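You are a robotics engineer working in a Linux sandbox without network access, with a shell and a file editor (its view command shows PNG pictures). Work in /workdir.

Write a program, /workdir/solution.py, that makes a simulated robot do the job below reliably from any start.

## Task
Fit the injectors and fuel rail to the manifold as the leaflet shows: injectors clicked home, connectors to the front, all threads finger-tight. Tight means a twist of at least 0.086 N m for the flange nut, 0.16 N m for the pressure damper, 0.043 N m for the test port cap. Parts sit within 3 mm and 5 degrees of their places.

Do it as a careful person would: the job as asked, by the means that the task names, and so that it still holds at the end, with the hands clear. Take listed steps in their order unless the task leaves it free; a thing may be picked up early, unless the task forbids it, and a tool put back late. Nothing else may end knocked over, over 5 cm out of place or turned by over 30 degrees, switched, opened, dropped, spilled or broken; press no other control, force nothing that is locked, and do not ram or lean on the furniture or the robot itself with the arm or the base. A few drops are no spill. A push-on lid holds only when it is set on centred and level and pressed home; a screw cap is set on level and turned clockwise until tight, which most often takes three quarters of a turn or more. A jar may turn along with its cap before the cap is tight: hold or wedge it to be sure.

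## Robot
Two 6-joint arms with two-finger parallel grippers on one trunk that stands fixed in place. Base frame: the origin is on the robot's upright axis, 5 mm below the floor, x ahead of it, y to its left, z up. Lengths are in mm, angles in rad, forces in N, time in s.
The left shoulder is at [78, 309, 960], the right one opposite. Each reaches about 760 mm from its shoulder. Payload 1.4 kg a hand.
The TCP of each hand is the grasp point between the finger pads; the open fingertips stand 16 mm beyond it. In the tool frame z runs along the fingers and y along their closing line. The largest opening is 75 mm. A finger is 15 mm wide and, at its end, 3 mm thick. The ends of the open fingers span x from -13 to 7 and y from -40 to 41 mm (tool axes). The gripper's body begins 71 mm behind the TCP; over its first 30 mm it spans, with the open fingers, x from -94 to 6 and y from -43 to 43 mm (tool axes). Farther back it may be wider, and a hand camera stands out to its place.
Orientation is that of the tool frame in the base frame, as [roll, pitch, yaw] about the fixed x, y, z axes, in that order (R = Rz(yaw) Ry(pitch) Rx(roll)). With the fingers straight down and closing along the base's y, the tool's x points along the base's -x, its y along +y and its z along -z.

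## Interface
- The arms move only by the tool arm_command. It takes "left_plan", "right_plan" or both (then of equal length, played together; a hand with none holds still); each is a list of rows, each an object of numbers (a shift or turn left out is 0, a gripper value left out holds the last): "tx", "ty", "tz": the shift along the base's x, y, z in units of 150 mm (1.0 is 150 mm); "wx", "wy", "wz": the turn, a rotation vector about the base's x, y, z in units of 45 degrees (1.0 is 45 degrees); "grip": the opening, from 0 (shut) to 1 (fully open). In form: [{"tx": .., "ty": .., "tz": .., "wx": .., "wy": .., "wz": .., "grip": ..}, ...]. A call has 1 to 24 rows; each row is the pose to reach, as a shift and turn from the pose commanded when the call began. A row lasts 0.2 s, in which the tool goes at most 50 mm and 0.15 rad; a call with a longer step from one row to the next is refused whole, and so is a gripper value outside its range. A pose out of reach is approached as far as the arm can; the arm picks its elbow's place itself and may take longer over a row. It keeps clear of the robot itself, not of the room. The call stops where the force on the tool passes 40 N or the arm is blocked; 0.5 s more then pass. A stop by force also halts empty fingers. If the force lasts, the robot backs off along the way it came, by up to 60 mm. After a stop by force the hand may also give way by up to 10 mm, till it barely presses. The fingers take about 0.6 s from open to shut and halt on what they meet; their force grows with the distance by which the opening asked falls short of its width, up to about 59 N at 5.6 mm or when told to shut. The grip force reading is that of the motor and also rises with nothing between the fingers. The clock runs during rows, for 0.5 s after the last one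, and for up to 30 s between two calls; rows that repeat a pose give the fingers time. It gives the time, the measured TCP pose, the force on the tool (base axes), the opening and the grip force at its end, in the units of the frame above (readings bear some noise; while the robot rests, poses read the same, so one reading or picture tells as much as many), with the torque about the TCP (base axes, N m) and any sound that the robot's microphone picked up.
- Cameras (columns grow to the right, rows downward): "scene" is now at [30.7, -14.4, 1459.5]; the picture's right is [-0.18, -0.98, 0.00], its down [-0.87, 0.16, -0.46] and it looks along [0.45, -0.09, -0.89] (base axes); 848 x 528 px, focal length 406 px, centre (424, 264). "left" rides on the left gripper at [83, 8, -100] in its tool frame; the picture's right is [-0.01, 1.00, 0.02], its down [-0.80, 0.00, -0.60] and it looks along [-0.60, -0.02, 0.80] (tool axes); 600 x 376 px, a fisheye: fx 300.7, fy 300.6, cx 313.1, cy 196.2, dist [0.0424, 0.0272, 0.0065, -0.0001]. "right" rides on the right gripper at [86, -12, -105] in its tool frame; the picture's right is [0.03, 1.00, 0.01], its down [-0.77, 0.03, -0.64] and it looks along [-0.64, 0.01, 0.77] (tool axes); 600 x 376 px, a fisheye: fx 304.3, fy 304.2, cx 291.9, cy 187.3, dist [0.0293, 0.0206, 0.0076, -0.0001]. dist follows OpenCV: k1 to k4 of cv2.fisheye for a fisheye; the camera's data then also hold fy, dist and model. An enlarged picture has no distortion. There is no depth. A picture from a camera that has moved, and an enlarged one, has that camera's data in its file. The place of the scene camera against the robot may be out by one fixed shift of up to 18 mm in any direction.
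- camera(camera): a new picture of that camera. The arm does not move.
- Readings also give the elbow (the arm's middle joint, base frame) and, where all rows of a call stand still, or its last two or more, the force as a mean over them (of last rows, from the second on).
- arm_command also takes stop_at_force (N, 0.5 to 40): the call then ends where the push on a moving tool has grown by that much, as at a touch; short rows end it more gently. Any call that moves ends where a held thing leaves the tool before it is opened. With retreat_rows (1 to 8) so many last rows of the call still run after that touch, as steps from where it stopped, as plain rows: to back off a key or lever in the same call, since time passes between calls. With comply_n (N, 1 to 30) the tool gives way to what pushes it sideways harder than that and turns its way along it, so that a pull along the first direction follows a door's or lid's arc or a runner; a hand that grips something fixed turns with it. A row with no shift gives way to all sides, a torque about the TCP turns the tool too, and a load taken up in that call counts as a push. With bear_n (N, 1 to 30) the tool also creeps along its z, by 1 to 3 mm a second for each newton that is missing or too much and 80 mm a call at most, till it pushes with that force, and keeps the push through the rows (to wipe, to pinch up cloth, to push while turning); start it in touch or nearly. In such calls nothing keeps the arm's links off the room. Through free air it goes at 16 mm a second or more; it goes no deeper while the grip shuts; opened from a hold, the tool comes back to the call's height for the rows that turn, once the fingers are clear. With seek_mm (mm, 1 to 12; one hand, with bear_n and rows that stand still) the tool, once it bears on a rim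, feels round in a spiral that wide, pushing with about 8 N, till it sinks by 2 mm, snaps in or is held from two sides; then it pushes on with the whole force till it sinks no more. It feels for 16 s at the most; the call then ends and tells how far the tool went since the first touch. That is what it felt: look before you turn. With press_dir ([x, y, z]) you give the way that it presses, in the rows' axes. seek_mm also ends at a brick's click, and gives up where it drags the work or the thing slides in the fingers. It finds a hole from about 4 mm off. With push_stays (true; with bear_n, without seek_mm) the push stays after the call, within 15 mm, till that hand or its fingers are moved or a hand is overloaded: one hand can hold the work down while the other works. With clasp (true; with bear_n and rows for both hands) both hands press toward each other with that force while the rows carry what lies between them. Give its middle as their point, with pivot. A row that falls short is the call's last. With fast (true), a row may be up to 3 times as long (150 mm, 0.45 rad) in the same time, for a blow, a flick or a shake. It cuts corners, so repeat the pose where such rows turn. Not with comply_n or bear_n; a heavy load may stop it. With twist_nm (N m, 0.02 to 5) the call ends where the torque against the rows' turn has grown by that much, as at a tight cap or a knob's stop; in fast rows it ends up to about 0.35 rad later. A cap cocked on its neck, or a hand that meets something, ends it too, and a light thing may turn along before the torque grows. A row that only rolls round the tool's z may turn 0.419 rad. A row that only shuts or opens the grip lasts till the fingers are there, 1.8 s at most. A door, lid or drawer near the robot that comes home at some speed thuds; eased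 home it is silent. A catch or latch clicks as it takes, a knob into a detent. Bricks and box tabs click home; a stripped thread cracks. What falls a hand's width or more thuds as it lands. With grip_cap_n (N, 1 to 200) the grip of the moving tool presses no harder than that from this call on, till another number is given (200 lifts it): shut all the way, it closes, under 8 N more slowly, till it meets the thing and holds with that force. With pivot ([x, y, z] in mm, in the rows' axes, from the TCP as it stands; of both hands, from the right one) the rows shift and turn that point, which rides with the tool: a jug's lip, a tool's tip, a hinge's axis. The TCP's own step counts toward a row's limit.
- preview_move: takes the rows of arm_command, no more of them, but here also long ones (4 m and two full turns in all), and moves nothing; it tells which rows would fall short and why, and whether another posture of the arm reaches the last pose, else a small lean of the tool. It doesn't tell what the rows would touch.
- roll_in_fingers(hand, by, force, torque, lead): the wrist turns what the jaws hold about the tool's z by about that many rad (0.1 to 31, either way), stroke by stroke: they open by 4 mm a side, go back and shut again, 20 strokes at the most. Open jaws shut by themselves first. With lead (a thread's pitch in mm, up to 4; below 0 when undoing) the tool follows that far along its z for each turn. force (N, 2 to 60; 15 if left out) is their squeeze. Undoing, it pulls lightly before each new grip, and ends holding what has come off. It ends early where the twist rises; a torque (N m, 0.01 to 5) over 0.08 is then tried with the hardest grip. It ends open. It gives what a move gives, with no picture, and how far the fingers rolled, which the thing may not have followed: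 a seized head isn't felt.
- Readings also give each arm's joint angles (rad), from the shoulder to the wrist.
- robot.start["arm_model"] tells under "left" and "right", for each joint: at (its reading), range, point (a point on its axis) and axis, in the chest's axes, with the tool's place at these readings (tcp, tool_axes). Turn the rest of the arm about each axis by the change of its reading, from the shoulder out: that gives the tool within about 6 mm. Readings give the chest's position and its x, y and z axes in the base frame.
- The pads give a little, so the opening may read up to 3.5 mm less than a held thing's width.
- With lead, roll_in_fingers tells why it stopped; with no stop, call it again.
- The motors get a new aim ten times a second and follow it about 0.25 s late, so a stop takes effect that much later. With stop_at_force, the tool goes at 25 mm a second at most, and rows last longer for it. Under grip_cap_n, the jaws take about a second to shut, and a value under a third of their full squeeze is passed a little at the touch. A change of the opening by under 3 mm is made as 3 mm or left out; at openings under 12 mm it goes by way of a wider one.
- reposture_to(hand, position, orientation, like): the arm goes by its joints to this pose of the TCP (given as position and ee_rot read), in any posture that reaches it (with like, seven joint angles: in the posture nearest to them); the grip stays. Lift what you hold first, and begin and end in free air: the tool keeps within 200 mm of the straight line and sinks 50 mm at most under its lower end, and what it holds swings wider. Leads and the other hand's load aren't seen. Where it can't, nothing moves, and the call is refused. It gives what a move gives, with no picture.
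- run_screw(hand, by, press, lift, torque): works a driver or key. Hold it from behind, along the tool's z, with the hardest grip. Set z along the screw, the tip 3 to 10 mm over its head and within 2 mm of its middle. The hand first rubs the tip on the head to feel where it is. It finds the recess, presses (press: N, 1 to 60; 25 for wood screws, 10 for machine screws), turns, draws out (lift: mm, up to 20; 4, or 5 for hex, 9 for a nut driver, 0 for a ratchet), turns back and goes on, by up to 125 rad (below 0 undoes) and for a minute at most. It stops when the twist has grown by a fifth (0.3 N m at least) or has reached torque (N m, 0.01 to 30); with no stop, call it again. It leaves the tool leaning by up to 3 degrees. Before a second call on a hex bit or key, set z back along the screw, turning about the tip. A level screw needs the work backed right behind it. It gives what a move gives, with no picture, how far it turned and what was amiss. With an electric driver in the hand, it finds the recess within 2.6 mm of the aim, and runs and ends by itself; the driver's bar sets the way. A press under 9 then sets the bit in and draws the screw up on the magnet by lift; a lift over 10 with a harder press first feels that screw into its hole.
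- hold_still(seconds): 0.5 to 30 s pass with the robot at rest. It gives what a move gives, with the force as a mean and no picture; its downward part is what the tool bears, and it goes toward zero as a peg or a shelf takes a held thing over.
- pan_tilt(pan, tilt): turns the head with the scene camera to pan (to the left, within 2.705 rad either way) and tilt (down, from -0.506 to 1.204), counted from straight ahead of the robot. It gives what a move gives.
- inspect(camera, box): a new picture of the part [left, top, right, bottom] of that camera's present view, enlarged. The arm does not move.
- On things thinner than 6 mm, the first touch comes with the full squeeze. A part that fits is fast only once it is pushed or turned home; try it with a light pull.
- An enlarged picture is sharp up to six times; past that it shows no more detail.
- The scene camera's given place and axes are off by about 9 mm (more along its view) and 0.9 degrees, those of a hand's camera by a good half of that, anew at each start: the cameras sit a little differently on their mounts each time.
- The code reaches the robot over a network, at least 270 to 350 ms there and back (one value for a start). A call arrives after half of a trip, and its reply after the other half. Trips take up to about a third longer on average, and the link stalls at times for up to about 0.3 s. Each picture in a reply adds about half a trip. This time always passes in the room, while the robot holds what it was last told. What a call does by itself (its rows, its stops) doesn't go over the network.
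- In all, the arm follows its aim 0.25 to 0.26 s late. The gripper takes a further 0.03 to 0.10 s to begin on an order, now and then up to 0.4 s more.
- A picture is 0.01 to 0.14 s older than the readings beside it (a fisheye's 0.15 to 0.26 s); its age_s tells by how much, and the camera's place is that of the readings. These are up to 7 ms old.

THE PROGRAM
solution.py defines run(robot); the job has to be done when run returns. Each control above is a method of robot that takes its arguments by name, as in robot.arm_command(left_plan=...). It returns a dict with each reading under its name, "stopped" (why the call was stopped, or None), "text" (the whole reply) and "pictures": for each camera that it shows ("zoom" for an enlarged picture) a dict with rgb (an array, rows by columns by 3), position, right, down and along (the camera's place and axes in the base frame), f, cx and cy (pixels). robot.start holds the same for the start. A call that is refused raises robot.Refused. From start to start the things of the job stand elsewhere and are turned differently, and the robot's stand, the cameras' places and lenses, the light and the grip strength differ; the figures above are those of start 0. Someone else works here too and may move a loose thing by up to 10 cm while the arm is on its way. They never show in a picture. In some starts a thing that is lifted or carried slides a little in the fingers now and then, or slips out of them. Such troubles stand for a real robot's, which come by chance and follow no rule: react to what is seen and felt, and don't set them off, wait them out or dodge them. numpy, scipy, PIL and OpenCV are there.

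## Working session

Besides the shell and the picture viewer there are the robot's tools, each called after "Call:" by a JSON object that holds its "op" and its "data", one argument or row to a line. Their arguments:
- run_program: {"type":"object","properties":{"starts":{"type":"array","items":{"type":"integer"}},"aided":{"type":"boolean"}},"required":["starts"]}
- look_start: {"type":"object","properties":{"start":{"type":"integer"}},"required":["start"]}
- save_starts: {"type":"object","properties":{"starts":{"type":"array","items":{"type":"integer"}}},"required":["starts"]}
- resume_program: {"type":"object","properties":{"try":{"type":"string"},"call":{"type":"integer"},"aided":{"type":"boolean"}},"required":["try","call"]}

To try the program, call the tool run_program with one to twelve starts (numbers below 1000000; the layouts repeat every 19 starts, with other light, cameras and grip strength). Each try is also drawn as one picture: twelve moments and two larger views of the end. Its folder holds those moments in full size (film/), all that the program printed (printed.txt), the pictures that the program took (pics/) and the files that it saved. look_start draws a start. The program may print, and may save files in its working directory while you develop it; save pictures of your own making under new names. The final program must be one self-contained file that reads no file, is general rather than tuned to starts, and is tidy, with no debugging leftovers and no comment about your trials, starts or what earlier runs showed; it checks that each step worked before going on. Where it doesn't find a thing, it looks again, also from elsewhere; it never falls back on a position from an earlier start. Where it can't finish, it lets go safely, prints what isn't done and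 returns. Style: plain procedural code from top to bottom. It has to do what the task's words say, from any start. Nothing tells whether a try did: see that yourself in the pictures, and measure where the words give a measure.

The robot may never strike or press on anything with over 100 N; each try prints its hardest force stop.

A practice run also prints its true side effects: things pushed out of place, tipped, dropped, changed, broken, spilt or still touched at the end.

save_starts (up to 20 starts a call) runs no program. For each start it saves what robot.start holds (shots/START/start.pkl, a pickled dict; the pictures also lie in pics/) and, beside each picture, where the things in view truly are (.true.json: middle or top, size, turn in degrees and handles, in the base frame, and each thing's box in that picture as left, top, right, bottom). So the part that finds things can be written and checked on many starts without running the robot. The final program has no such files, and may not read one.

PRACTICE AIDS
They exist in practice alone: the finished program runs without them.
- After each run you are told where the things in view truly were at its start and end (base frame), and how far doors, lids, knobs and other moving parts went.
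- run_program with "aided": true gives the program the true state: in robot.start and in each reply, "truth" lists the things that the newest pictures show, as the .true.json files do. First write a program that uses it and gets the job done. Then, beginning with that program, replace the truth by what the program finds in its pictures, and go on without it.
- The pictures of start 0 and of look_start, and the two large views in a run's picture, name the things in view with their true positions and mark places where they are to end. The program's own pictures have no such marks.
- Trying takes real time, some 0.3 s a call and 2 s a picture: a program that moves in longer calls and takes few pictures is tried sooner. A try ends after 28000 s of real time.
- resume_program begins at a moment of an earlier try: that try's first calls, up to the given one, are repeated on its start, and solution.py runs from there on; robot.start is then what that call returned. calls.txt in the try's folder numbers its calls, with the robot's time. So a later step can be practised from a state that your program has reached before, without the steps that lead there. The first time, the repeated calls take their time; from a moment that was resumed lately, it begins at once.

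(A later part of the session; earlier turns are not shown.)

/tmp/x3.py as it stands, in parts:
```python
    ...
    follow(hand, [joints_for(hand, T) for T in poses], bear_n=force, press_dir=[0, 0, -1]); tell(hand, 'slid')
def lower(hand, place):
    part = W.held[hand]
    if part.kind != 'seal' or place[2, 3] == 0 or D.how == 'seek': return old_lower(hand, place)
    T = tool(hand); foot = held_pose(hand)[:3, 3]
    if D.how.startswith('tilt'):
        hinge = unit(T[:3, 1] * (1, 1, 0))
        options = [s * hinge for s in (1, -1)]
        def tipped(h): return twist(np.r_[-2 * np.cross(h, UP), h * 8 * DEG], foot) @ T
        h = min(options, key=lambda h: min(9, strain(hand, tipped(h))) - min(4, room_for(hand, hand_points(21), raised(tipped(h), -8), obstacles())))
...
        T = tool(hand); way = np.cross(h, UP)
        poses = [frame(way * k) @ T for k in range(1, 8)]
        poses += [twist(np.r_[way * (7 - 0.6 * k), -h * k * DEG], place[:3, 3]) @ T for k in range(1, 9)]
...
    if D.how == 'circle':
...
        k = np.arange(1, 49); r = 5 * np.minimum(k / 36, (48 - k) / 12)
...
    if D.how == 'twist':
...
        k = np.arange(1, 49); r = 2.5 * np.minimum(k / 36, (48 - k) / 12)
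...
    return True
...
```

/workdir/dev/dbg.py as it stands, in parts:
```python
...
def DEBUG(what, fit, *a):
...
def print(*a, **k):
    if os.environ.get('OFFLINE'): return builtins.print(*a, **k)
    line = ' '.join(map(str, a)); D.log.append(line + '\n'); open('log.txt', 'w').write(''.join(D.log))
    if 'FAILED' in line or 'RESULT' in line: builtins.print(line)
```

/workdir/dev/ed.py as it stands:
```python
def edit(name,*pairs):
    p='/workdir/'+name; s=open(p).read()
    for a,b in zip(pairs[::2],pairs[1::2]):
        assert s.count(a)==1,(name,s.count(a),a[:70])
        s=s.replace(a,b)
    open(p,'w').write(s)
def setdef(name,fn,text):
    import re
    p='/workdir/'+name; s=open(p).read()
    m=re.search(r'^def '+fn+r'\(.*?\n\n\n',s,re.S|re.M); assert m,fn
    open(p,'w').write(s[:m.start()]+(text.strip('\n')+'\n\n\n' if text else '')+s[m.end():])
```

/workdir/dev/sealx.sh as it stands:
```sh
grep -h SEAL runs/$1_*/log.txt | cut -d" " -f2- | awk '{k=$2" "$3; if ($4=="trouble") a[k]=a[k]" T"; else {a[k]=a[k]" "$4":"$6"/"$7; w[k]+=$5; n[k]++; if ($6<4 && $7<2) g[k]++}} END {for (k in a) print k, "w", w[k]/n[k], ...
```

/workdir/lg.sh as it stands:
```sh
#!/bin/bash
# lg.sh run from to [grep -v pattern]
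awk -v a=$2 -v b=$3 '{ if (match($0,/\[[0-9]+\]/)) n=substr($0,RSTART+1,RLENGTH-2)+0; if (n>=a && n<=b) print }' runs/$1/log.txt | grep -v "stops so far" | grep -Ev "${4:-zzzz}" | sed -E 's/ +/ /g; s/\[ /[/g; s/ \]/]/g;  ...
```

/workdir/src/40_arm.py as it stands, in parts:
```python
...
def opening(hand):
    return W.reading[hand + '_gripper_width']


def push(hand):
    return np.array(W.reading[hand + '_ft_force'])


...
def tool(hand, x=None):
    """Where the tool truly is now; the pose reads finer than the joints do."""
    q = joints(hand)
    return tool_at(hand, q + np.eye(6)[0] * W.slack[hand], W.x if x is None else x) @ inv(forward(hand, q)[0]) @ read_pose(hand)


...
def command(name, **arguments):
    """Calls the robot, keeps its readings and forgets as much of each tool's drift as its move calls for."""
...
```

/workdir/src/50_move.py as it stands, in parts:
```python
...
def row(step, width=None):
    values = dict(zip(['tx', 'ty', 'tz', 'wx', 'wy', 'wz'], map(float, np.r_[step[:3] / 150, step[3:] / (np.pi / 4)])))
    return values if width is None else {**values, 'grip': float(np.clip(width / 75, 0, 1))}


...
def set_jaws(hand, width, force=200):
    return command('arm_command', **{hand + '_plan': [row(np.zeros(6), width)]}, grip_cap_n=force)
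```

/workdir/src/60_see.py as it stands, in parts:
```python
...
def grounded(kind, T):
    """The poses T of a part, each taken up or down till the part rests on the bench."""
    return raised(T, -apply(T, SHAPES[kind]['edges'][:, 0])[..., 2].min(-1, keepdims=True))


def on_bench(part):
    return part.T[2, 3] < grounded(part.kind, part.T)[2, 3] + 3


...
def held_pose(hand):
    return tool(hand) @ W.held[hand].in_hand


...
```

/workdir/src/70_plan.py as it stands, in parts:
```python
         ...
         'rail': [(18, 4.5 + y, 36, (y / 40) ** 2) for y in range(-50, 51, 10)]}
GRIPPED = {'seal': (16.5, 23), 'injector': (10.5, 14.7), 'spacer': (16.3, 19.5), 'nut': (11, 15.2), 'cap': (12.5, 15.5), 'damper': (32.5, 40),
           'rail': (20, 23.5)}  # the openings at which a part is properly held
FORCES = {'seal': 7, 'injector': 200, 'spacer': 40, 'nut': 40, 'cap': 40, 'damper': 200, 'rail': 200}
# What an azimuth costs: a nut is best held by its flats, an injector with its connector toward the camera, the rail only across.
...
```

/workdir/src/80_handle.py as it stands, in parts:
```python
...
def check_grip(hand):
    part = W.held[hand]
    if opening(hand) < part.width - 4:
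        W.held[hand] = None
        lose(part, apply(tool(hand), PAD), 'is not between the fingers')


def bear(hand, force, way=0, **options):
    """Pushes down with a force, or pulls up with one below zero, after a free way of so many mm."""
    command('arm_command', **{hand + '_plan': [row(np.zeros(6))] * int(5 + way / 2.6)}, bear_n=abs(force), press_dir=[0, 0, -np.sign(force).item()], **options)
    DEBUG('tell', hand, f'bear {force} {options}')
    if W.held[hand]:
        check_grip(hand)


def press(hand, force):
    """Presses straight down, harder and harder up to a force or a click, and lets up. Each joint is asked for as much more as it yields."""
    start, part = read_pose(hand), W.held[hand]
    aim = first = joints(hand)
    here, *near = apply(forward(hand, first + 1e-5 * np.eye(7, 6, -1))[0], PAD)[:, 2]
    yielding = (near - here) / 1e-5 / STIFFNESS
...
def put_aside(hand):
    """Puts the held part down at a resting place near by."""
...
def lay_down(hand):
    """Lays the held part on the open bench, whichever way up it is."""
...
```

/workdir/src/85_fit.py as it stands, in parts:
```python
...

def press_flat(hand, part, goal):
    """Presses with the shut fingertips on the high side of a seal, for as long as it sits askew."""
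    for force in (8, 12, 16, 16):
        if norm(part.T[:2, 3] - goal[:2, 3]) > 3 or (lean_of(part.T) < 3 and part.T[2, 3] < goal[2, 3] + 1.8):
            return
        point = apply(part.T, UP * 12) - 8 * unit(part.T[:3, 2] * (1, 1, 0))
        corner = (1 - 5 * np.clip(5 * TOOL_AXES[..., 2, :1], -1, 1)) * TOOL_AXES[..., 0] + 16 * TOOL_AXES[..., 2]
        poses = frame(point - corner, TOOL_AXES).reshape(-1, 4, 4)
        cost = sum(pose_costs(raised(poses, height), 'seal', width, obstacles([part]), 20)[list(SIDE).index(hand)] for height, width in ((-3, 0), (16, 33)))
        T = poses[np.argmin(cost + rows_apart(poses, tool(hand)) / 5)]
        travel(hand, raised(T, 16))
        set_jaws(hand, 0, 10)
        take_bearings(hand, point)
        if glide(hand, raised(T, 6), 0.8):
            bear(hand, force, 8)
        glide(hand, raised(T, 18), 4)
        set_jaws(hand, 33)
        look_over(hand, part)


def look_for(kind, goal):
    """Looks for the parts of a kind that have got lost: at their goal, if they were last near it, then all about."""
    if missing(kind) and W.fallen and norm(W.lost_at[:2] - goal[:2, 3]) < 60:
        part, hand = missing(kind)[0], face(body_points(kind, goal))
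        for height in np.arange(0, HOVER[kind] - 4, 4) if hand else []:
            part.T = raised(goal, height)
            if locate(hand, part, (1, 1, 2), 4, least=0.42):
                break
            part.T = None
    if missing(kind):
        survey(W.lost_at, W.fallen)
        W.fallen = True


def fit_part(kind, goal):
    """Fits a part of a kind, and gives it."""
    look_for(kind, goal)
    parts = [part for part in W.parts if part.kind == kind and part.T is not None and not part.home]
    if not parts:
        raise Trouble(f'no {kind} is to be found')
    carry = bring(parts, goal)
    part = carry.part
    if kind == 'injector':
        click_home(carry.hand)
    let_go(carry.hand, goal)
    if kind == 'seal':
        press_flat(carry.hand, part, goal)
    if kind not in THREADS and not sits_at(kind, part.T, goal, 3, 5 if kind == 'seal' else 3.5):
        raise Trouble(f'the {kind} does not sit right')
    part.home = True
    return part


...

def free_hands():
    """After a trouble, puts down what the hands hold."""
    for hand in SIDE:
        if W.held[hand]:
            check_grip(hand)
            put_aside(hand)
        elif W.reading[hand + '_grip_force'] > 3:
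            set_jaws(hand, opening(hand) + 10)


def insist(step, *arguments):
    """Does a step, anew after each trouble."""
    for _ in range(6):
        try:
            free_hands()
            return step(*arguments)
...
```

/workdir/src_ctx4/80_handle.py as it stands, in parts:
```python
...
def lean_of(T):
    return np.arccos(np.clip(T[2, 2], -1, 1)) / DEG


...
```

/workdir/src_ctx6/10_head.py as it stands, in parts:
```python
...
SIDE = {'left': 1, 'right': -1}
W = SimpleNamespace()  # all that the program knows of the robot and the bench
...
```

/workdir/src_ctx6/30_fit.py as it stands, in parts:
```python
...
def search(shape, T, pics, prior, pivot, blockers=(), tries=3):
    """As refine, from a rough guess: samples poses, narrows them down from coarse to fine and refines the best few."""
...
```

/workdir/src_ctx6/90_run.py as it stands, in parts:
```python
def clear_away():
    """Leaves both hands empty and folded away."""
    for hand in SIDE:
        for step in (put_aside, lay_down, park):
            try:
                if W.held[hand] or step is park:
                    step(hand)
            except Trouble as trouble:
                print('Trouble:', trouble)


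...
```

View /workdir/pics/v.png

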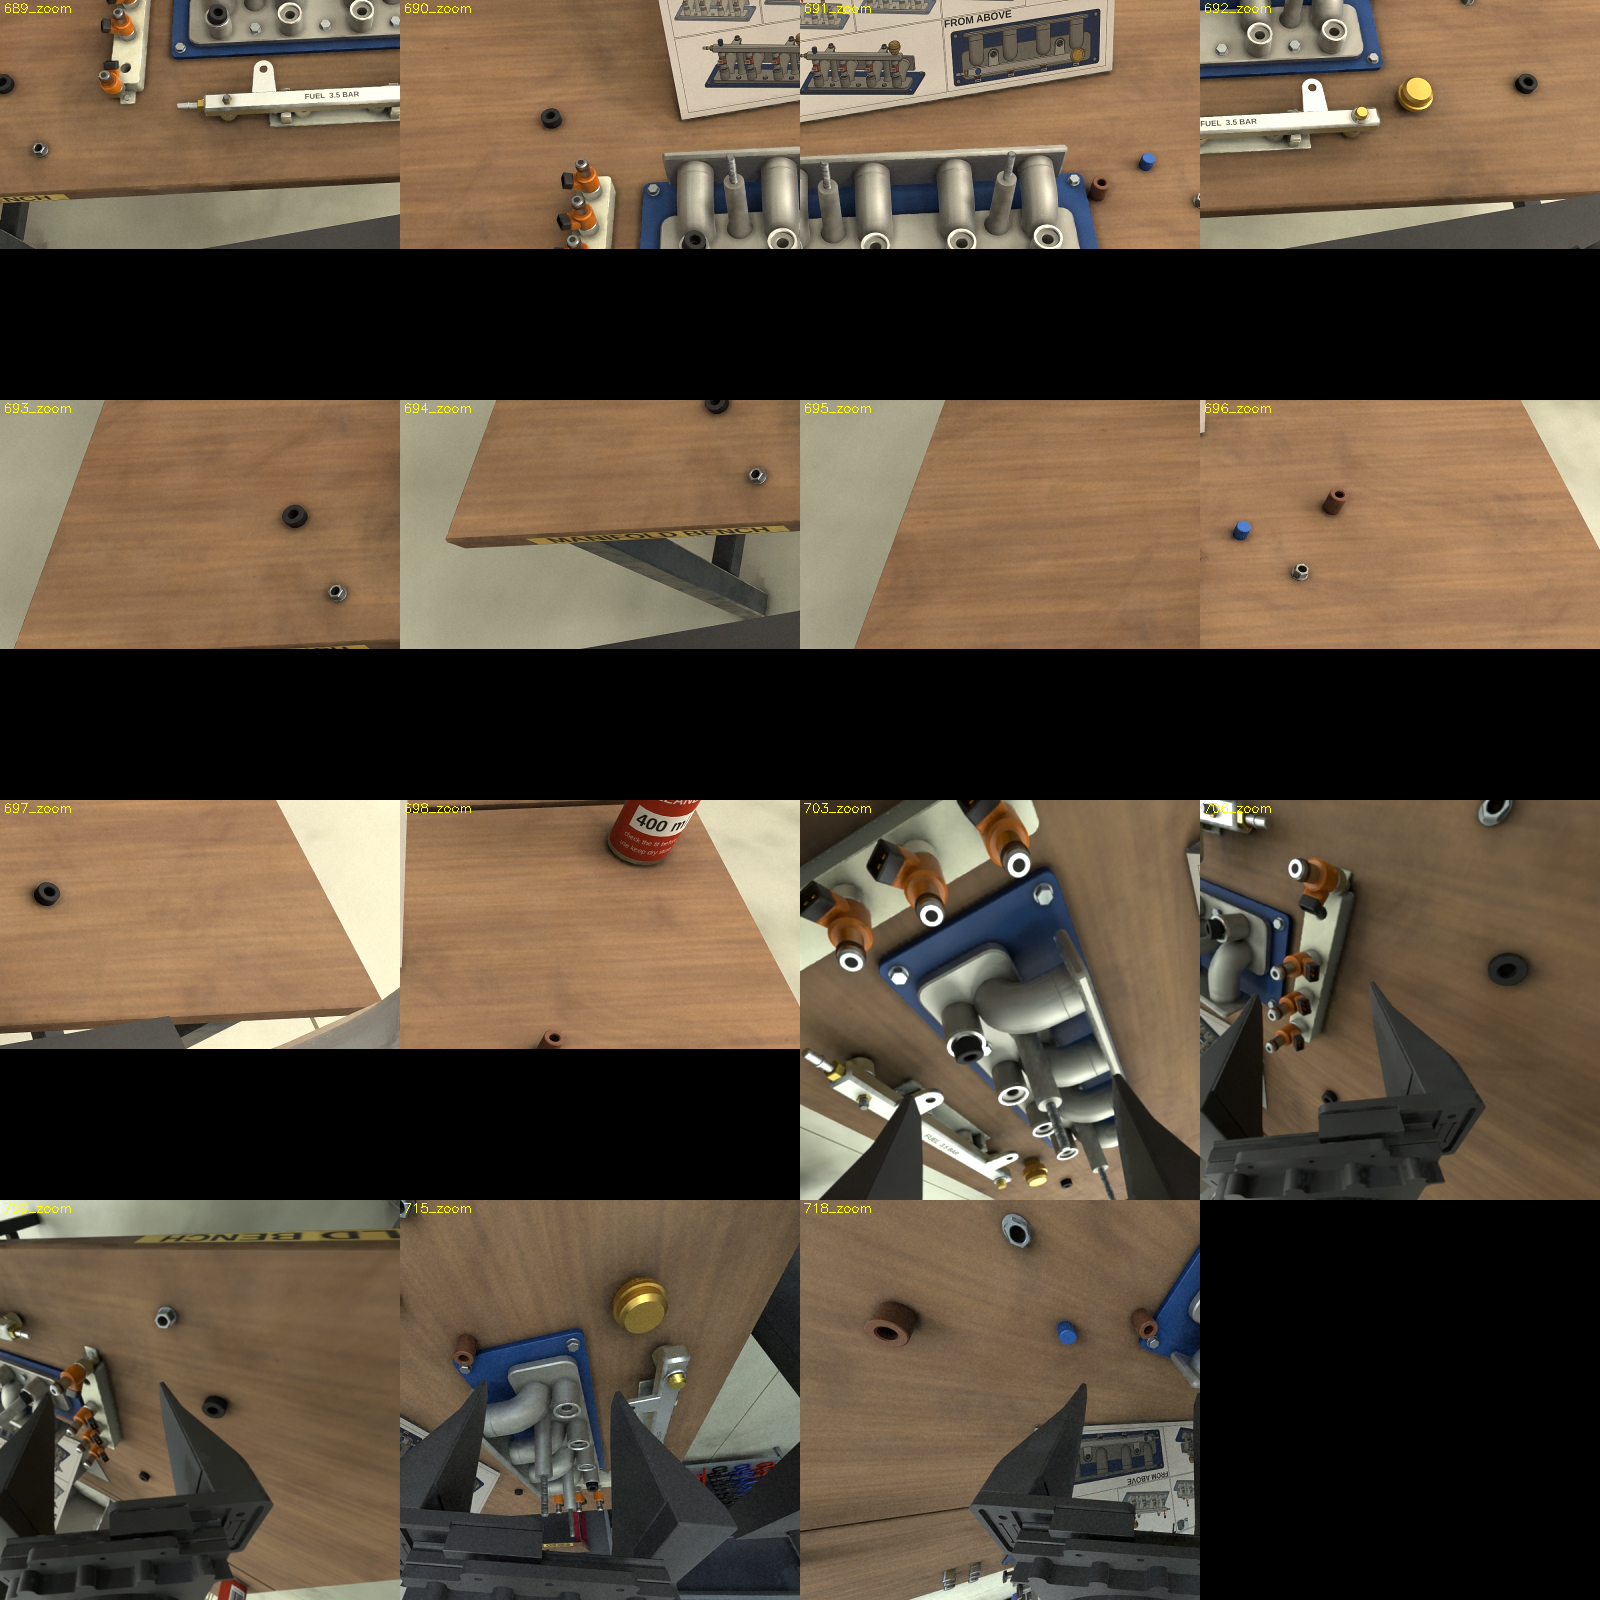

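```bash
cd /workdir && for f in runs/03[5-9]*/log.txt runs/04[0-3]*/log.txt; do grep -n -E "left the tool|not between" $f | head -4 | while IFS=: read n rest; do echo "${f:5:11} $(echo $rest | cut -c1-70) | $(head -$n $f | grep PLAN | tail -1 | sed -E 's/ +/ /g; s/([0-9])\.[0-9]+/\1/g' | cut -c1-70) | $(head -$n $f | grep shut | tail -1 | cut -d' ' -f1)"; done; done; grep -c SLID runs/04[23]*/log.txt | tr '\n' ' ' | sed 's/runs\///g; s/\/log.txt//g'
```

```text
035_start3/ [837] stopped: stopped in row 5 (left hand): the held thing left the t | [796] PLAN nut [123 357 0] -> [ 38. 88. 134] left cost 0 width 27 tilt | [812]
035_start3/ Trouble: the nut is not between the fingers | [796] PLAN nut [123 357 0] -> [ 38. 88. 134] left cost 0 width 27 tilt | [812]
035_start3/ [840] TROUBLE the nut is not between the fingers ['fit_part:1499', 'br | [796] PLAN nut [123 357 0] -> [ 38. 88. 134] left cost 0 width 27 tilt | [812]
035_start3/ [1895] RESULT real 3025 cpu 398 robot 3201.3 troubles ['190: the seal  | [1848] PLAN nut [-105 119 1] -> [ 38. 88. 134] left cost 0 width 27 ti | [1858]
042_start60 [863] stopped: stopped in row 10 (right hand): the held thing left the | [852] PLAN damper [-137 -318 -0] -> [ 0. -136. 137] right cost 0 width | [861]
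042_start60 Trouble: the damper is not between the fingers | [852] PLAN damper [-137 -318 -0] -> [ 0. -136. 137] right cost 0 width | [861]
042_start60 [863] TROUBLE the damper is not between the fingers ['free_hands:1761' | [852] PLAN damper [-137 -318 -0] -> [ 0. -136. 137] right cost 0 width | [861]
042_start62 [344] stopped: stopped in row 8 (right hand): the held thing left the  | [328] PLAN seal [ 44 -248 0] -> [ 0. -44. 47] right cost 0 width 33 ti | [342]
042_start62 Trouble: the seal is not between the fingers | [328] PLAN seal [ 44 -248 0] -> [ 0. -44. 47] right cost 0 width 33 ti | [342]
042_start62 [344] TROUBLE the seal is not between the fingers ['free_hands:1761',  | [328] PLAN seal [ 44 -248 0] -> [ 0. -44. 47] right cost 0 width 33 ti | [342]
042_start66 [924] stopped: stopped in row 5 (right hand): the held thing left the  | [913] PLAN damper [ -75 -219 -0] -> [ 0. -136. 137] right cost 0 width | [922]
042_start66 Trouble: the damper is not between the fingers | [913] PLAN damper [ -75 -219 -0] -> [ 0. -136. 137] right cost 0 width | [922]
042_start66 [924] TROUBLE the damper is not between the fingers ['free_hands:1761' | [913] PLAN damper [ -75 -219 -0] -> [ 0. -136. 137] right cost 0 width | [922]
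042_start75 [833] stopped: stopped in row 5 (right hand): the held thing left the  | [822] PLAN rail [-106 -10 5] -> [ 0. 0. 99] right cost 0 width 36 tilt | [830]
042_start75 Trouble: the rail is not between the fingers | [822] PLAN rail [-106 -10 5] -> [ 0. 0. 99] right cost 0 width 36 tilt | [830]
042_start75 [833] TROUBLE the rail is not between the fingers ['free_hands:1761',  | [822] PLAN rail [-106 -10 5] -> [ 0. 0. 99] right cost 0 width 36 tilt | [830]
043_start86 [526] stopped: stopped in row 20 (left hand): the held thing left the  | [463] PLAN injector [ 88 245 5] -> [ 0. -132. 40] left cost 2 width 27 | [472]
043_start88 [1066] stopped: stopped in row 7 (right hand): the held thing left the | [918] PLAN nut [ -20 -363 0] -> [ 38. -88. 134] right cost 3 width 27  | [935]
043_start90 [471] stopped: stopped in row 1 (left hand): the held thing left the t | [457] PLAN injector [ 30 293 11] -> [ 70 474 11] left cost 9 width 21  | [469]
043_start90 Trouble: the injector is not between the fingers | [457] PLAN injector [ 30 293 11] -> [ 70 474 11] left cost 9 width 21  | [469]
043_start90 [471] TROUBLE the injector is not between the fingers ['free_hands:184 | [457] PLAN injector [ 30 293 11] -> [ 70 474 11] left cost 9 width 21  | [469]
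043_start90 [694] stopped: stopped in row 8 (right hand): the held thing left the  | [684] PLAN rail [-106 -10 5] -> [ 0. 0. 99] right cost 0 width 36 tilt | [692]
042_start57:0 042_start58:2 042_start59:0 042_start60:0 042_start62:2 042_start64:1 042_start65:0 042_start66:1 042_start67:0 042_start69:2 042_start71:0 042_start75:0 043_start76:0 043_start77:1 043_start78:1 043_start84:0 043_start85:1 043_start86:3 043_start88:2 043_start89:2 043_start90:1 043_start91:1 043_start93:1 043_start94:1 
```

```bash
cd /workdir && cat dev/sealx.sh; python - <<'E'
import re,glob
rows=[]
for f in sorted(glob.glob('runs/04[6-9]_*/log.txt')):
    z=went=z0=None
    for l in open(f):
        m=re.search(r'bear 5 \{\} .*part \[(.*?)\]',l)
        if m: z0=float(m[1].split()[2]); z=went=None
        m=re.search(r'first touch: \[(.*?)\]',l)
        if m: went=m[1]
        m=re.search(r"bear 6 \{'seek_mm': 3\} .*part \[(.*?)\]",l)
        if m: z=float(m[1].split()[2])
        m=re.search(r'SEAL (\d+) seek (\d+) (\S+) (\d+) (\S+)',l)
        if m and int(m[1])>=24: rows.append((int(m[1]),int(m[4]),m[5],'tilt',m[2],'w',m[3],'z0',z0,'z',z,went,f[5:16]))
for r in sorted(rows,key=lambda r:r[:2]): print(*r)
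E
```

```text
grep -h SEAL runs/$1_*/log.txt | cut -d" " -f2- | awk '{k=$2" "$3; if ($4=="trouble") a[k]=a[k]" T"; else {a[k]=a[k]" "$4":"$6"/"$7; w[k]+=$5; n[k]++; if ($6<4 && $7<2) g[k]++}} END {for (k in a) print k, "w", w[k]/n[k], g[k]"/"n[k], a[k]}'
24 0 1.2 tilt 0 w 17.7 z0 50.36 z 46.85 0.1, -0.2, -2.8 049_start78
24 0 0.6 tilt 16 w 17.7 z0 50.18 z 46.58 -0.3, -0.3, -3.2 049_start78
24 0 0.6 tilt 16 w 18.3 z0 50.28 z 46.82 0.2, -0.1, -0.4 049_start85
24 0 0.5 tilt 36 w 18.3 z0 48.81 z 45.26 0.3, 0.1, -2.7 049_start85
24 0 0.6 tilt 16 w 18.3 z0 50.33 z 46.98 -0.2, -0.3, -3.2 049_start85
24 0 1.1 tilt 0 w 18.0 z0 51.29 z 47.66 -0.3, -0.2, -3.4 049_start85
24 1 0.7 tilt 0 w 17.4 z0 49.44 z 46.88 0.1, -0.3, -1.9 049_start78
24 1 0.9 tilt 36 w 17.4 z0 50.89 z 47.39 -0.6, 0.4, -3.5 049_start78
24 1 1.0 tilt 0 w 17.4 z0 50.7 z 47.51 -0.4, -0.9, -3.2 049_start78
24 3 1.5 tilt 0 w 18.3 z0 50.02 z 47.14 0.0, 0.3, -2.5 049_start85
24 5 1.8 tilt 0 w 18.3 z0 50.4 z 47.47 -0.1, 0.1, -2.6 049_start85
24 6 2.6 tilt 36 w 18.3 z0 50.31 z 48.48 -0.3, 0.1, -1.2 049_start85
24 7 2.1 tilt 36 w 18.5 z0 50.27 z 47.42 -1.4, 2.3, -2.6 049_start85
24 8 2.1 tilt 36 w 17.4 z0 48.18 z None None 049_start78
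24 12 3.3 tilt 16 w 17.4 z0 51.26 z 49.68 -0.3, 0.1, -1.5 049_start78
24 13 3.2 tilt 16 w 17.1 z0 51.04 z 49.36 0.0, -0.2, -1.1 049_start78
24 14 3.5 tilt 16 w 18.3 z0 51.23 z 49.3 0.1, 0.2, -2.4 049_start85
45 0 0.6 tilt 16 w 17.2 z0 50.94 z 47.81 -1.1, 0.1, -2.9 049_start85
45 0 0.4 tilt 36 w 17.2 z0 50.4 z 47.33 -0.3, -0.2, -3.1 049_start85
45 0 0.9 tilt 16 w 17.2 z0 46.74 z None None 049_start85
45 1 1.1 tilt 0 w 17.2 z0 49.96 z 47.7 0.6, -0.2, 0.1 049_start85
45 1 0.5 tilt 36 w 16.9 z0 50.87 z 47.21 -0.1, -0.1, -3.3 049_start85
45 1 0.1 tilt 0 w 17.2 z0 49.88 z 47.25 0.1, 0.2, -2.1 049_start85
45 2 1.3 tilt 0 w 16.9 z0 50.05 z 47.04 0.1, 0.3, -2.3 049_start85
45 2 1.1 tilt 16 w 16.9 z0 50.34 z 47.1 0.1, -0.1, -3.1 049_start85
45 6 1.4 tilt 36 w 16.9 z0 50.55 z 47.16 -2.8, -0.1, -2.5 049_start85
```

```bash
cd /workdir && ./lg.sh 043_start90 684 735 | cut -c1-170; echo; ./lg.sh 042_start75 828 836; ./lg.sh 042_start66 921 960 | head -12;  ./lg.sh 042_start60 860 866; ./lg.sh 042_start62 341 365 | head; grep -h "TROUBLE.*no longer" runs/04[23]*/log.txt | awk '{print $1,$4}' | tr '\n' ' '
```

```text
 [684] locate spacer o109 q=0.6 n=332 [-0.4 -0.2 0.7 -0.0 -0.6 -0.] [37.5 -88.2 104.1]
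[684] CHECK spacer [37.5 -88.2 104.1] tilt [-0.6 0.0] yaw 40.0 TRUE [37.7 -88.9] foot 105 yaw 104
[684] CHECKPOINT 10 real 1408
[684] PLAN rail [-106.2 -10.0 5.0] -> [0. 0. 99.6] right cost 0.2 width 36 tilts 16 16 az -270 90 final real 1410
 [688] locate rail o110 q=0.6 n=337 [0.1 0.7 0.0 0.0 0.0 0.0] [-106.0 -9.3 5.1]
 [691] locate rail o111 q=0.6 n=369 [0.0 -0.6 -0.0 0.0 -0.0 -0.0] [-106.0 -9.9 5.0]
[692] shut pad [-106.1 -9.3 27.4] F [0.2 -0.6 1.] w 21.6 g 55.9
[694] stopped: stopped in row 8 (right hand): the held thing left the tool
Trouble: the arm was stopped on its way
[694] TROUBLE the arm was stopped on its way ['fit_part:1775', 'bring:1718', 'set_down:1613', 'travel:861', 'swing_to:846']
Trouble: the rail is not between the fingers
[694] TROUBLE the rail is not between the fingers ['free_hands:1848', 'check_grip:1475', 'lose:1448']
 [699] locate rail o112 q=0.5 n=670 [1.9 0.9 2.5 0.7 -15.1 0.1] [1.9 0.9 102.1]
[699] PLAN rail [1.9 0.9 102.1] -> [0. 0. 99.6] right cost 1.1 width 36 tilts 22 16 az -90 -90 final real 1431
 [703] locate rail o113 q=0.6 n=256 [0.1 -0.5 0.6 -1.7 -1.8 -0.6] [2.1 0.4 102.7]
 [706] locate rail o114 q=0.6 n=207 [-0.0 0.2 0.0 0.4 0.0 0.1] [2.0 0.7 102.7]
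[707] shut pad [-4.3 1.4 124.5] F [-0.3 -0.2 1.9] w 21.9 g 55.9
[711] bear 10 {} pad [-0.5 2.8 119.2] F [0.2 -1.5 9.7] w 21.9 g 56.5 part [-0.3 2.6 96.5] axis [-0.3 -1.0]
[712] bear 1 {} pad [-0.4 2.8 120.1] F [-0.3 -0.6 2.2] w 21.9 g 55.9 part [-0.2 2.7 97.4] axis [-0.3 -1.0]
 [716] locate rail o115 q=0.6 n=238 [0.0 0.5 0.4 0.3 0.0 0.0] [0.0 0.5 100.0]
[716] CHECK rail [0.0 0.5 100.0] tilt [0.0 -0.3] yaw 0.1 TRUE [18.5 15.3] foot 100 yaw -90
[716] CHECKPOINT 11 real 1454
[716] PLAN nut [-39.9 -229.1 0.0] -> [38. 88. 134.6] right cost 1.6 width 27 tilts 36 36 az -70 90 final real 1457
 [720] locate nut o116 q=0.6 n=389 [0.4 1.3 0.4 -0.1 -0.0 1.4] [-39.5 -227.8 0.5]
[723] bear 4 {} pad [-39.7 -228.2 4.3] F [-2.6 1.9 5.] w 26.9 g 0.5
[723] FEEL -0.0 dF 4.8 at [-41.6 -223.5]
 [726] locate nut o117 q=0.5 n=405 [1.4 -2.5 -0.4 -0.5 0.1 -1.2] [-38.1 -230.4 0.1]
[731] shut pad [-36.6 -230.6 10.7] F [2.3 0.9 0.3] w 12.0 g 33.7

 [829] locate rail o145 q=0.6 n=189 [0.2 0.0 0.0 0.1 -0.0 -0.0] [-105.8 -9.5 5.4]
[830] shut pad [-106.0 -9.7 28.6] F [-0.8 -0.0 -0.1] w 21.8 g 59.2
[833] stopped: stopped in row 5 (right hand): the held thing left the tool
[833] text: heard: thud, thud
Trouble: the arm was stopped on its way
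[833] TROUBLE the arm was stopped on its way ['fit_part:1688', 'bring:1636', 'set_down:1558', 'travel:860', 'swing_to:845']
Trouble: the rail is not between the fingers
[833] TROUBLE the rail is not between the fingers ['free_hands:1761', 'check_grip:1421', 'lose:1394']
 [921] locate damper o130 q=0.6 n=660 [-0.1 0.1 -0.0 -0.0 0.0 0.1] [-74.3 -218.8 -1.1]
[922] shut pad [-74.3 -218.8 20.1] F [-0.6 -0.4 1.8] w 36.8 g 57.9
[924] stopped: stopped in row 5 (right hand): the held thing left the tool
[924] text: heard: thud
Trouble: the arm was stopped on its way
[924] TROUBLE the arm was stopped on its way ['fit_part:1688', 'bring:1636', 'set_down:1558', 'travel:860', 'swing_to:845']
Trouble: the damper is not between the fingers
[924] TROUBLE the damper is not between the fingers ['free_hands:1761', 'check_grip:1421', 'lose:1394']
Trouble: no damper is to be found
 [860] locate damper o121 q=0.7 n=651 [0.4 0.6 -0.1 0.0 0.0 0.0] [-135.5 -317.9 -1.0]
[861] shut pad [-135.7 -318.3 21.1] F [-0.5 0.6 -0.5] w 37.2 g 52.8
[863] stopped: stopped in row 10 (right hand): the held thing left the tool
[863] text: heard: thud
Trouble: the arm was stopped on its way
[863] TROUBLE the arm was stopped on its way ['fit_part:1688', 'bring:1636', 'set_down:1558', 'travel:860', 'swing_to:845']
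Trouble: the damper is not between the fingers
[863] TROUBLE the damper is not between the fingers ['free_hands:1761', 'check_grip:1421', 'lose:1394']
 [866] identify damper o122 score=0.5 q=0.5 share=1.0 [-7.2 -304.4 37.3] axis [0. -0. -1.]
[342] shut pad [46.2 -248.2 12.2] F [0.6 -0.5 -0.4] w 19.8 g 9.4
[344] stopped: stopped in row 8 (right hand): the held thing left the tool
[344] text: heard: thud
Trouble: the arm was stopped on its way
[344] TROUBLE the arm was stopped on its way ['fit_part:1688', 'bring:1636', 'set_down:1558', 'travel:860', 'swing_to:845']
Trouble: the seal is not between the fingers
[344] TROUBLE the seal is not between the fingers ['free_hands:1761', 'check_grip:1421', 'lose:1394']
 [347] identify seal o49 score=0.7 q=0.7 share=1.0 [-34.3 -405.2 0.0] axis [-0. -0. 1.]
[347] PLAN seal [-34.3 -405.2 0.0] -> [0. -44. 47.4] right cost 0.3 width 33 tilts 0 0 az 50 -240 final real 637
 [350] learn q=0.0 n=0 |x|=0.0 [0. 0. 0. 0. 0. 0.] sd [0.9 0.9 0.9] REJECTED
[62] seal [88] seal [194] seal [72] seal [105] seal [504] injector [674] rail [374] injector 
```

```bash
cd /workdir && grep SLID runs/03[5-9]*/log.txt runs/04*/log.txt | sed -E 's/runs\///; s/\/log.txt//; s/ +/ /g; s/([0-9]\.[0-9])[0-9]+([] ])/\1\2/g; s/ n=[0-9]+//; s/SLID//; s/held //' | cut -c1-110 | head -70
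```

```text
035_start3: [754] spacer o129 q=0.16/0.6 [-7.9 -0.0 2.0 0.1 -0.8 -0.1] w 17.9 
035_start4: [519] spacer o94 q=0.39/0.6 [-5.6 0.1 6.7 -0.4 -1.3 0.1] w 17.7 
042_start58: [162] seal o25 q=0.15/0.4 [ 0.0 -0.0 -0.2 0.0 -0.0 -0.2] w 19.8 
042_start58: [803] cap o115 q=0.57/0.6 [-0.8 0.0 0.2 -0. 0.1 0.0] w 13.4 
042_start62: [427] seal o63 q=0.47/0.5 [ 0.6 0.0 -0.6 -0.0 1.0 -0.0] w 19.9 
042_start62: [845] nut o132 q=0.50/0.5 [-0.3 -0. 0.7 0.0 0.3 -0.0] w 12.1 
042_start64: [806] cap o122 q=0.63/0.7 [ 0.3 -0.0 -0.4 0.0 -0.0 -0.0] w 13.4 
042_start66: [840] cap o123 q=0.47/0.5 [ 0.3 -0.0 -0.5 0. 0.0 -0.0] w 13.4 
042_start69: [558] rail o94 q=0.39/0.5 [ 2.3 -0.1 6.6 -0.0 -0.4 -0.1] w 21.4 
042_start69: [747] nut o115 q=0.45/0.5 [ 0.8 -0.2 0.0 1.6 3.6 1.0] w 12.0 
043_start77: [740] cap o106 q=0.52/0.6 [-0.8 0.1 0.4 0.0 -0. 0. ] w 13.5 
043_start78: [794] injector o97 q=0.52/0.6 [-2.3 0.1 2.5 3.8 0.3 -3.9] w 12.7 
043_start85: [217] seal o39 q=0.45/0.5 [ 1.2 -0.0 -1.1 -0.0 0.1 0.2] w 20.0 
043_start86: [509] injector o86 q=0.21/0.3 [-11.7 -0.1 6.1 2.5 -3.3 1.5 ] w 12.2 
043_start86: [513] injector o87 q=0.20/0.2 [-5.9 1.1 -4.9 2.3 -4.5 2.4] w 12.2 
043_start86: [517] injector o88 q=0.20/0.2 [-5.0 0.9 -5.9 3.1 -4.1 3.0] w 12.2 
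043_start88: [89] seal o15 q=0.55/0.6 [ 0.2 -0.0 -0.9 -0.3 0.0 -0.0] w 20.6 
043_start88: [508] injector o71 q=0.24/0.4 [ 10.7 0.3 -13.7 3.1 14.2 3.6] w 12.2 
043_start89: [249] seal o41 q=0.52/0.5 [-0.1 -0.0 -1.1 -0.0 0.1 0.3] w 20.0 
043_start89: [434] injector o76 q=0.59/0.6 [-1.1 0.3 1.1 0.2 -0.2 -0.8] w 12.2 
043_start90: [1072] cap o151 q=0.55/0.6 [-0.2 -0.2 0.5 0.0 0.0 -0.0] w 13.6 
043_start91: [97] seal o22 q=0.44/0.5 [ 0.7 0.2 -1.4 -0.1 0.2 0.1 ] w 20.2 
043_start93: [603] nut o92 q=0.31/0.4 [-1.7 -0.0 -0.1 -3.4 -2.2 -9.0] w 12.0 
043_start94: [936] cap o142 q=0.50/0.5 [-1.0 -0.1 0.7 0.2 -2.1 -0.2] w 13.4 
048_start78: [198] seal o41 q=0.27/0.5 [ -2.3 -0.0 -0.4 -0.2 -17.2 -0.1] w 19.8 
048_start78: [231] seal o48 q=0.24/0.3 [ 2.5 0.0 -1.4 -0.1 14.3 0.5] w 19.8 
048_start78: [348] seal o72 q=0.23/0.5 [ -4.3 -0.2 0.7 0.6 -27.7 0.3 ] w 19.8 
048_start78: [466] seal o93 q=0.21/0.4 [ -3.0 0.0 1.6 -0.1 -17.5 0.1] w 19.2 
048_start78: [496] seal o100 q=0.21/0.2 [ -2.7 0.0 1.4 0.1 -18.6 0.0] w 19.8 
048_start78: [499] seal o101 q=0.21/0.4 [ -3.8 0.1 2.7 -0.9 -26.1 -0.1] w 19.8 
048_start85: [127] seal o25 q=0.43/0.4 [ 0.1 0.0 -0.7 -0.5 -4.9 0.2] w 19.8 
049_start78: [488] seal o101 q=0.20/0.3 [ -3.2 0.3 0.8 -0.7 -22.5 0. ] w 18.9 
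049_start78: [545] seal o112 q=0.20/0.3 [ -2.2 0.1 1.5 -0.3 -15.6 0.4 ] w 17.7 
049_start78: [578] seal o119 q=0.21/0.3 [ -4.0 0.1 2.2 -0.3 -25.9 -0.4] w 18.9 
049_start78: [659] seal o134 q=0.21/0.3 [ 2.4 0.0 -0.1 0.2 16.4 0.1] w 19.2 
049_start85: [86] seal o20 q=0.45/0.5 [ 0.6 0.2 -0.8 -0.5 0.5 0.2] w 19.8 
049_start85: [151] seal o31 q=0.22/0.4 [ 2.7 0.0 -0.2 -0.7 15.6 -0.0] w 19.4 
049_start85: [358] seal o75 q=0.15/0.3 [ -3.9 0.2 2.8 -0.1 -25.7 -0.1] w 19.1 
049_start85: [417] seal o87 q=0.21/0.4 [ 2.6 0.1 -0.1 -1.1 18.0 0.1] w 19.4 
049_start85: [523] seal o112 q=0.21/0.3 [ 3.7 -0.0 -2.2 0.4 21.9 -0.0] w 19.1 
049_start85: [777] seal o148 q=0.16/0.3 [-1.1 0.0 -2.2 0.7 5.5 -0.5] w 19.1 
049_start85: [883] seal o171 q=0.21/0.4 [ 3.3 -0.0 0.0 -0.0 22.7 0.1] w 20.0 
```

```bash
cd /workdir && cp -r src src_ctx7 && cat dev/ed.py && python - <<'E'
exec(open('/workdir/dev/ed.py').read())
edit('src/70_plan.py', "GRIPPED = {'seal': (16.5, 23),", "GRIPPED = {'seal': (14, 23),", "FORCES = {'seal': 7,", "FORCES = {'seal': 45,")
edit('src/60_see.py', "    return part.T[2, 3] < grounded(part.kind, part.T)[2, 3] + 3\n", "    return part.T[2, 3] < grounded(part.kind, part.T)[2, 3] + 3 and (part.kind != 'injector' or lean_of(part.T) > 45)\n")
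setdef('src/80_handle.py','bear','''def bear(hand, force, way=0, **options):
    """Pushes down with a force, or pulls up with one below zero, after a free way of up to so many mm."""
    for _ in range(4):
        before = tool(hand)[2, 3]
        command('arm_command', **{hand + '_plan': [row(np.zeros(6))] * int(5 + way / 2.6)}, bear_n=abs(force), press_dir=[0, 0, -np.sign(force).item()], **options)
        DEBUG('tell', hand, f'bear {force} {options}')
        sunk = before - tool(hand)[2, 3]
        way -= sunk
        if way < 1 or sunk < 1 or push(hand)[2] > force - 1:
            break
    if W.held[hand]:
        check_grip(hand)
''')
setdef('src/80_handle.py','lower','''def lower(hand, place):
    """Lowers the held part to a place, and feels for the way in if it stops short. Tells whether it is down."""
    kind = W.held[hand].kind
    force = 10 if kind == 'rail' else 5
    bear(hand, force, max(0, held_pose(hand)[2, 3] - place[2, 3]))
    for short in (0, 1.2) if kind == 'seal' else (1.8,):
        if held_pose(hand)[2, 3] > place[2, 3] + short and place[2, 3] > 0:
            bear(hand, force + 1, seek_mm=3)
    return held_pose(hand)[2, 3] < place[2, 3] + (2.5 if place[2, 3] > 0 else 5)
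''')
s=open('src/85_fit.py').read()
a=s.index('def press_flat'); b=s.index('def look_for')
s=s[:a]+s[b:]
s=s.replace("""    if kind == 'seal':
        press_flat(carry.hand, part, goal)
""","")
open('src/85_fit.py','w').write(s)
setdef('src/85_fit.py','free_hands','''def free_hands():
    """After a trouble, puts down what the hands hold."""
    for hand in SIDE:
        try:
            if W.held[hand]:
                check_grip(hand)
                put_aside(hand)
        except Trouble as trouble:
            print('Trouble:', trouble)
            DEBUG('trouble', trouble)
        if W.held[hand]:
            lay_down(hand)
        if W.reading[hand + '_grip_force'] > 3:
            set_jaws(hand, opening(hand) + 10)
''')
setdef('src/90_run.py','clear_away','''def clear_away():
    """Leaves both hands empty and folded away."""
    for hand in SIDE:
        try:
            insist(park, hand)
        except Trouble:
            print(f'The {hand} arm could not be folded away.')
''')
E
cat src/90_run.py; cat /tmp/x3.py | head -60
```

```text
def edit(name,*pairs):
    p='/workdir/'+name; s=open(p).read()
    for a,b in zip(pairs[::2],pairs[1::2]):
        assert s.count(a)==1,(name,s.count(a),a[:70])
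        s=s.replace(a,b)
    open(p,'w').write(s)
def setdef(name,fn,text):
    import re
    p='/workdir/'+name; s=open(p).read()
    m=re.search(r'^def '+fn+r'\(.*?\n\n\n',s,re.S|re.M); assert m,fn
    open(p,'w').write(s[:m.start()]+(text.strip('\n')+'\n\n\n' if text else '')+s[m.end():])
def clear_away():
    """Leaves both hands empty and folded away."""
    for hand in SIDE:
        try:
            insist(park, hand)
        except Trouble:
            print(f'The {hand} arm could not be folded away.')


def run(robot):
    to_do = list(JOB)
    try:
        get_ready(robot)
        for kind, goal in JOB:
            if len(to_do) == len(JOB) - len(BOSSES):
                for part in W.parts:
                    if part.kind not in ('seal', 'injector', 'rail'):
                        insist(fetch_early, part, dict(JOB)[part.kind])
            part = insist(fit_part, kind, goal)
            if kind in THREADS:
                insist(tighten, part, goal)
            to_do.pop(0)
            DEBUG('done', len(JOB) - len(to_do))
    except Trouble as trouble:
        print('Giving up:', trouble)
    clear_away()
    print('Not fitted: ' + ', '.join(kind for kind, _ in to_do) if to_do else 'All parts are fitted.')
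old_lower, old_goal_costs = lower, goal_costs
def slide(hand, poses, force=3):
    follow(hand, [joints_for(hand, T) for T in poses], bear_n=force, press_dir=[0, 0, -1]); tell(hand, 'slid')
def lower(hand, place):
    part = W.held[hand]
    if part.kind != 'seal' or place[2, 3] == 0 or D.how == 'seek': return old_lower(hand, place)
    T = tool(hand); foot = held_pose(hand)[:3, 3]
    if D.how.startswith('tilt'):
        hinge = unit(T[:3, 1] * (1, 1, 0))
        options = [s * hinge for s in (1, -1)]
        def tipped(h): return twist(np.r_[-2 * np.cross(h, UP), h * 8 * DEG], foot) @ T
        h = min(options, key=lambda h: min(9, strain(hand, tipped(h))) - min(4, room_for(hand, hand_points(21), raised(tipped(h), -8), obstacles())))
        glide(hand, tipped(h), 0.7); bear(hand, 4, 10)
        T = tool(hand); way = np.cross(h, UP)
        poses = [frame(way * k) @ T for k in range(1, 8)]
        poses += [twist(np.r_[way * (7 - 0.6 * k), -h * k * DEG], place[:3, 3]) @ T for k in range(1, 9)]
        slide(hand, poses); bear(hand, 7)
    if D.how == 'circle':
        bear(hand, 4, 10); T = tool(hand)
        k = np.arange(1, 49); r = 5 * np.minimum(k / 36, (48 - k) / 12)
        slide(hand, [frame((a * np.cos(b), a * np.sin(b), 0)) @ T for a, b in zip(r, k * 0.6)]); bear(hand, 7)
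    if D.how == 'twist':
        bear(hand, 4, 10); T = tool(hand)
        k = np.arange(1, 49); r = 2.5 * np.minimum(k / 36, (48 - k) / 12)
        slide(hand, [twist(np.r_[a * np.cos(b * 0.4), a * np.sin(b * 0.4), 0, 0, 0, 0.17 * np.sin(b * np.pi / 4)], place[:3, 3]) @ T for a, b in zip(r, k)]); bear(hand, 7)
    return True
def goal_costs(kind, goal, things):
    return old_goal_costs(kind, goal, things) + (abs(TILTS / DEG - D.tilt) / 12)[:, None]
WAYS = [(14, 'seek'), (24, 'seek'), (14, 'circle'), (45, 'seek')]
def run(robot):
    get_ready(robot); rnd = np.random.default_rng(int(abs(W.x[0]) * 100))
    seals = [p for p in W.parts if p.kind == 'seal' and p.T is not None]
    part = min(seals, key=lambda p: norm(p.T[:3, 3] - (-100, 0, 0))); last = -1
    for k in range(CYCLES):
        FORCES['seal'], D.how = WAYS[k % len(WAYS)]; D.tilt = (0, 16, 36)[k // len(WAYS) % 3]
        before = JOB[last % 4][1]; last = (last + rnd.integers(1, 4)) % 4; goal = JOB[last][1]
        try:
            free_hands(); look_for('seal', before)
            if part.T is None: seals = [p for p in seals if p is not part]; W.parts = [p for p in W.parts if p is not part]; part = seals[0]
            carry = bring([part], goal); w = opening(carry.hand); let_go(carry.hand, goal)
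            say('SEAL', FORCES['seal'], D.how, round(180 - lean_of(carry.grip)), w, round(lean_of(part.T)), round(part.T[2, 3] - 47.4, 1))
        except Trouble as e: say('SEAL', FORCES['seal'], D.how, 'trouble', e)
CYCLES = 36
```

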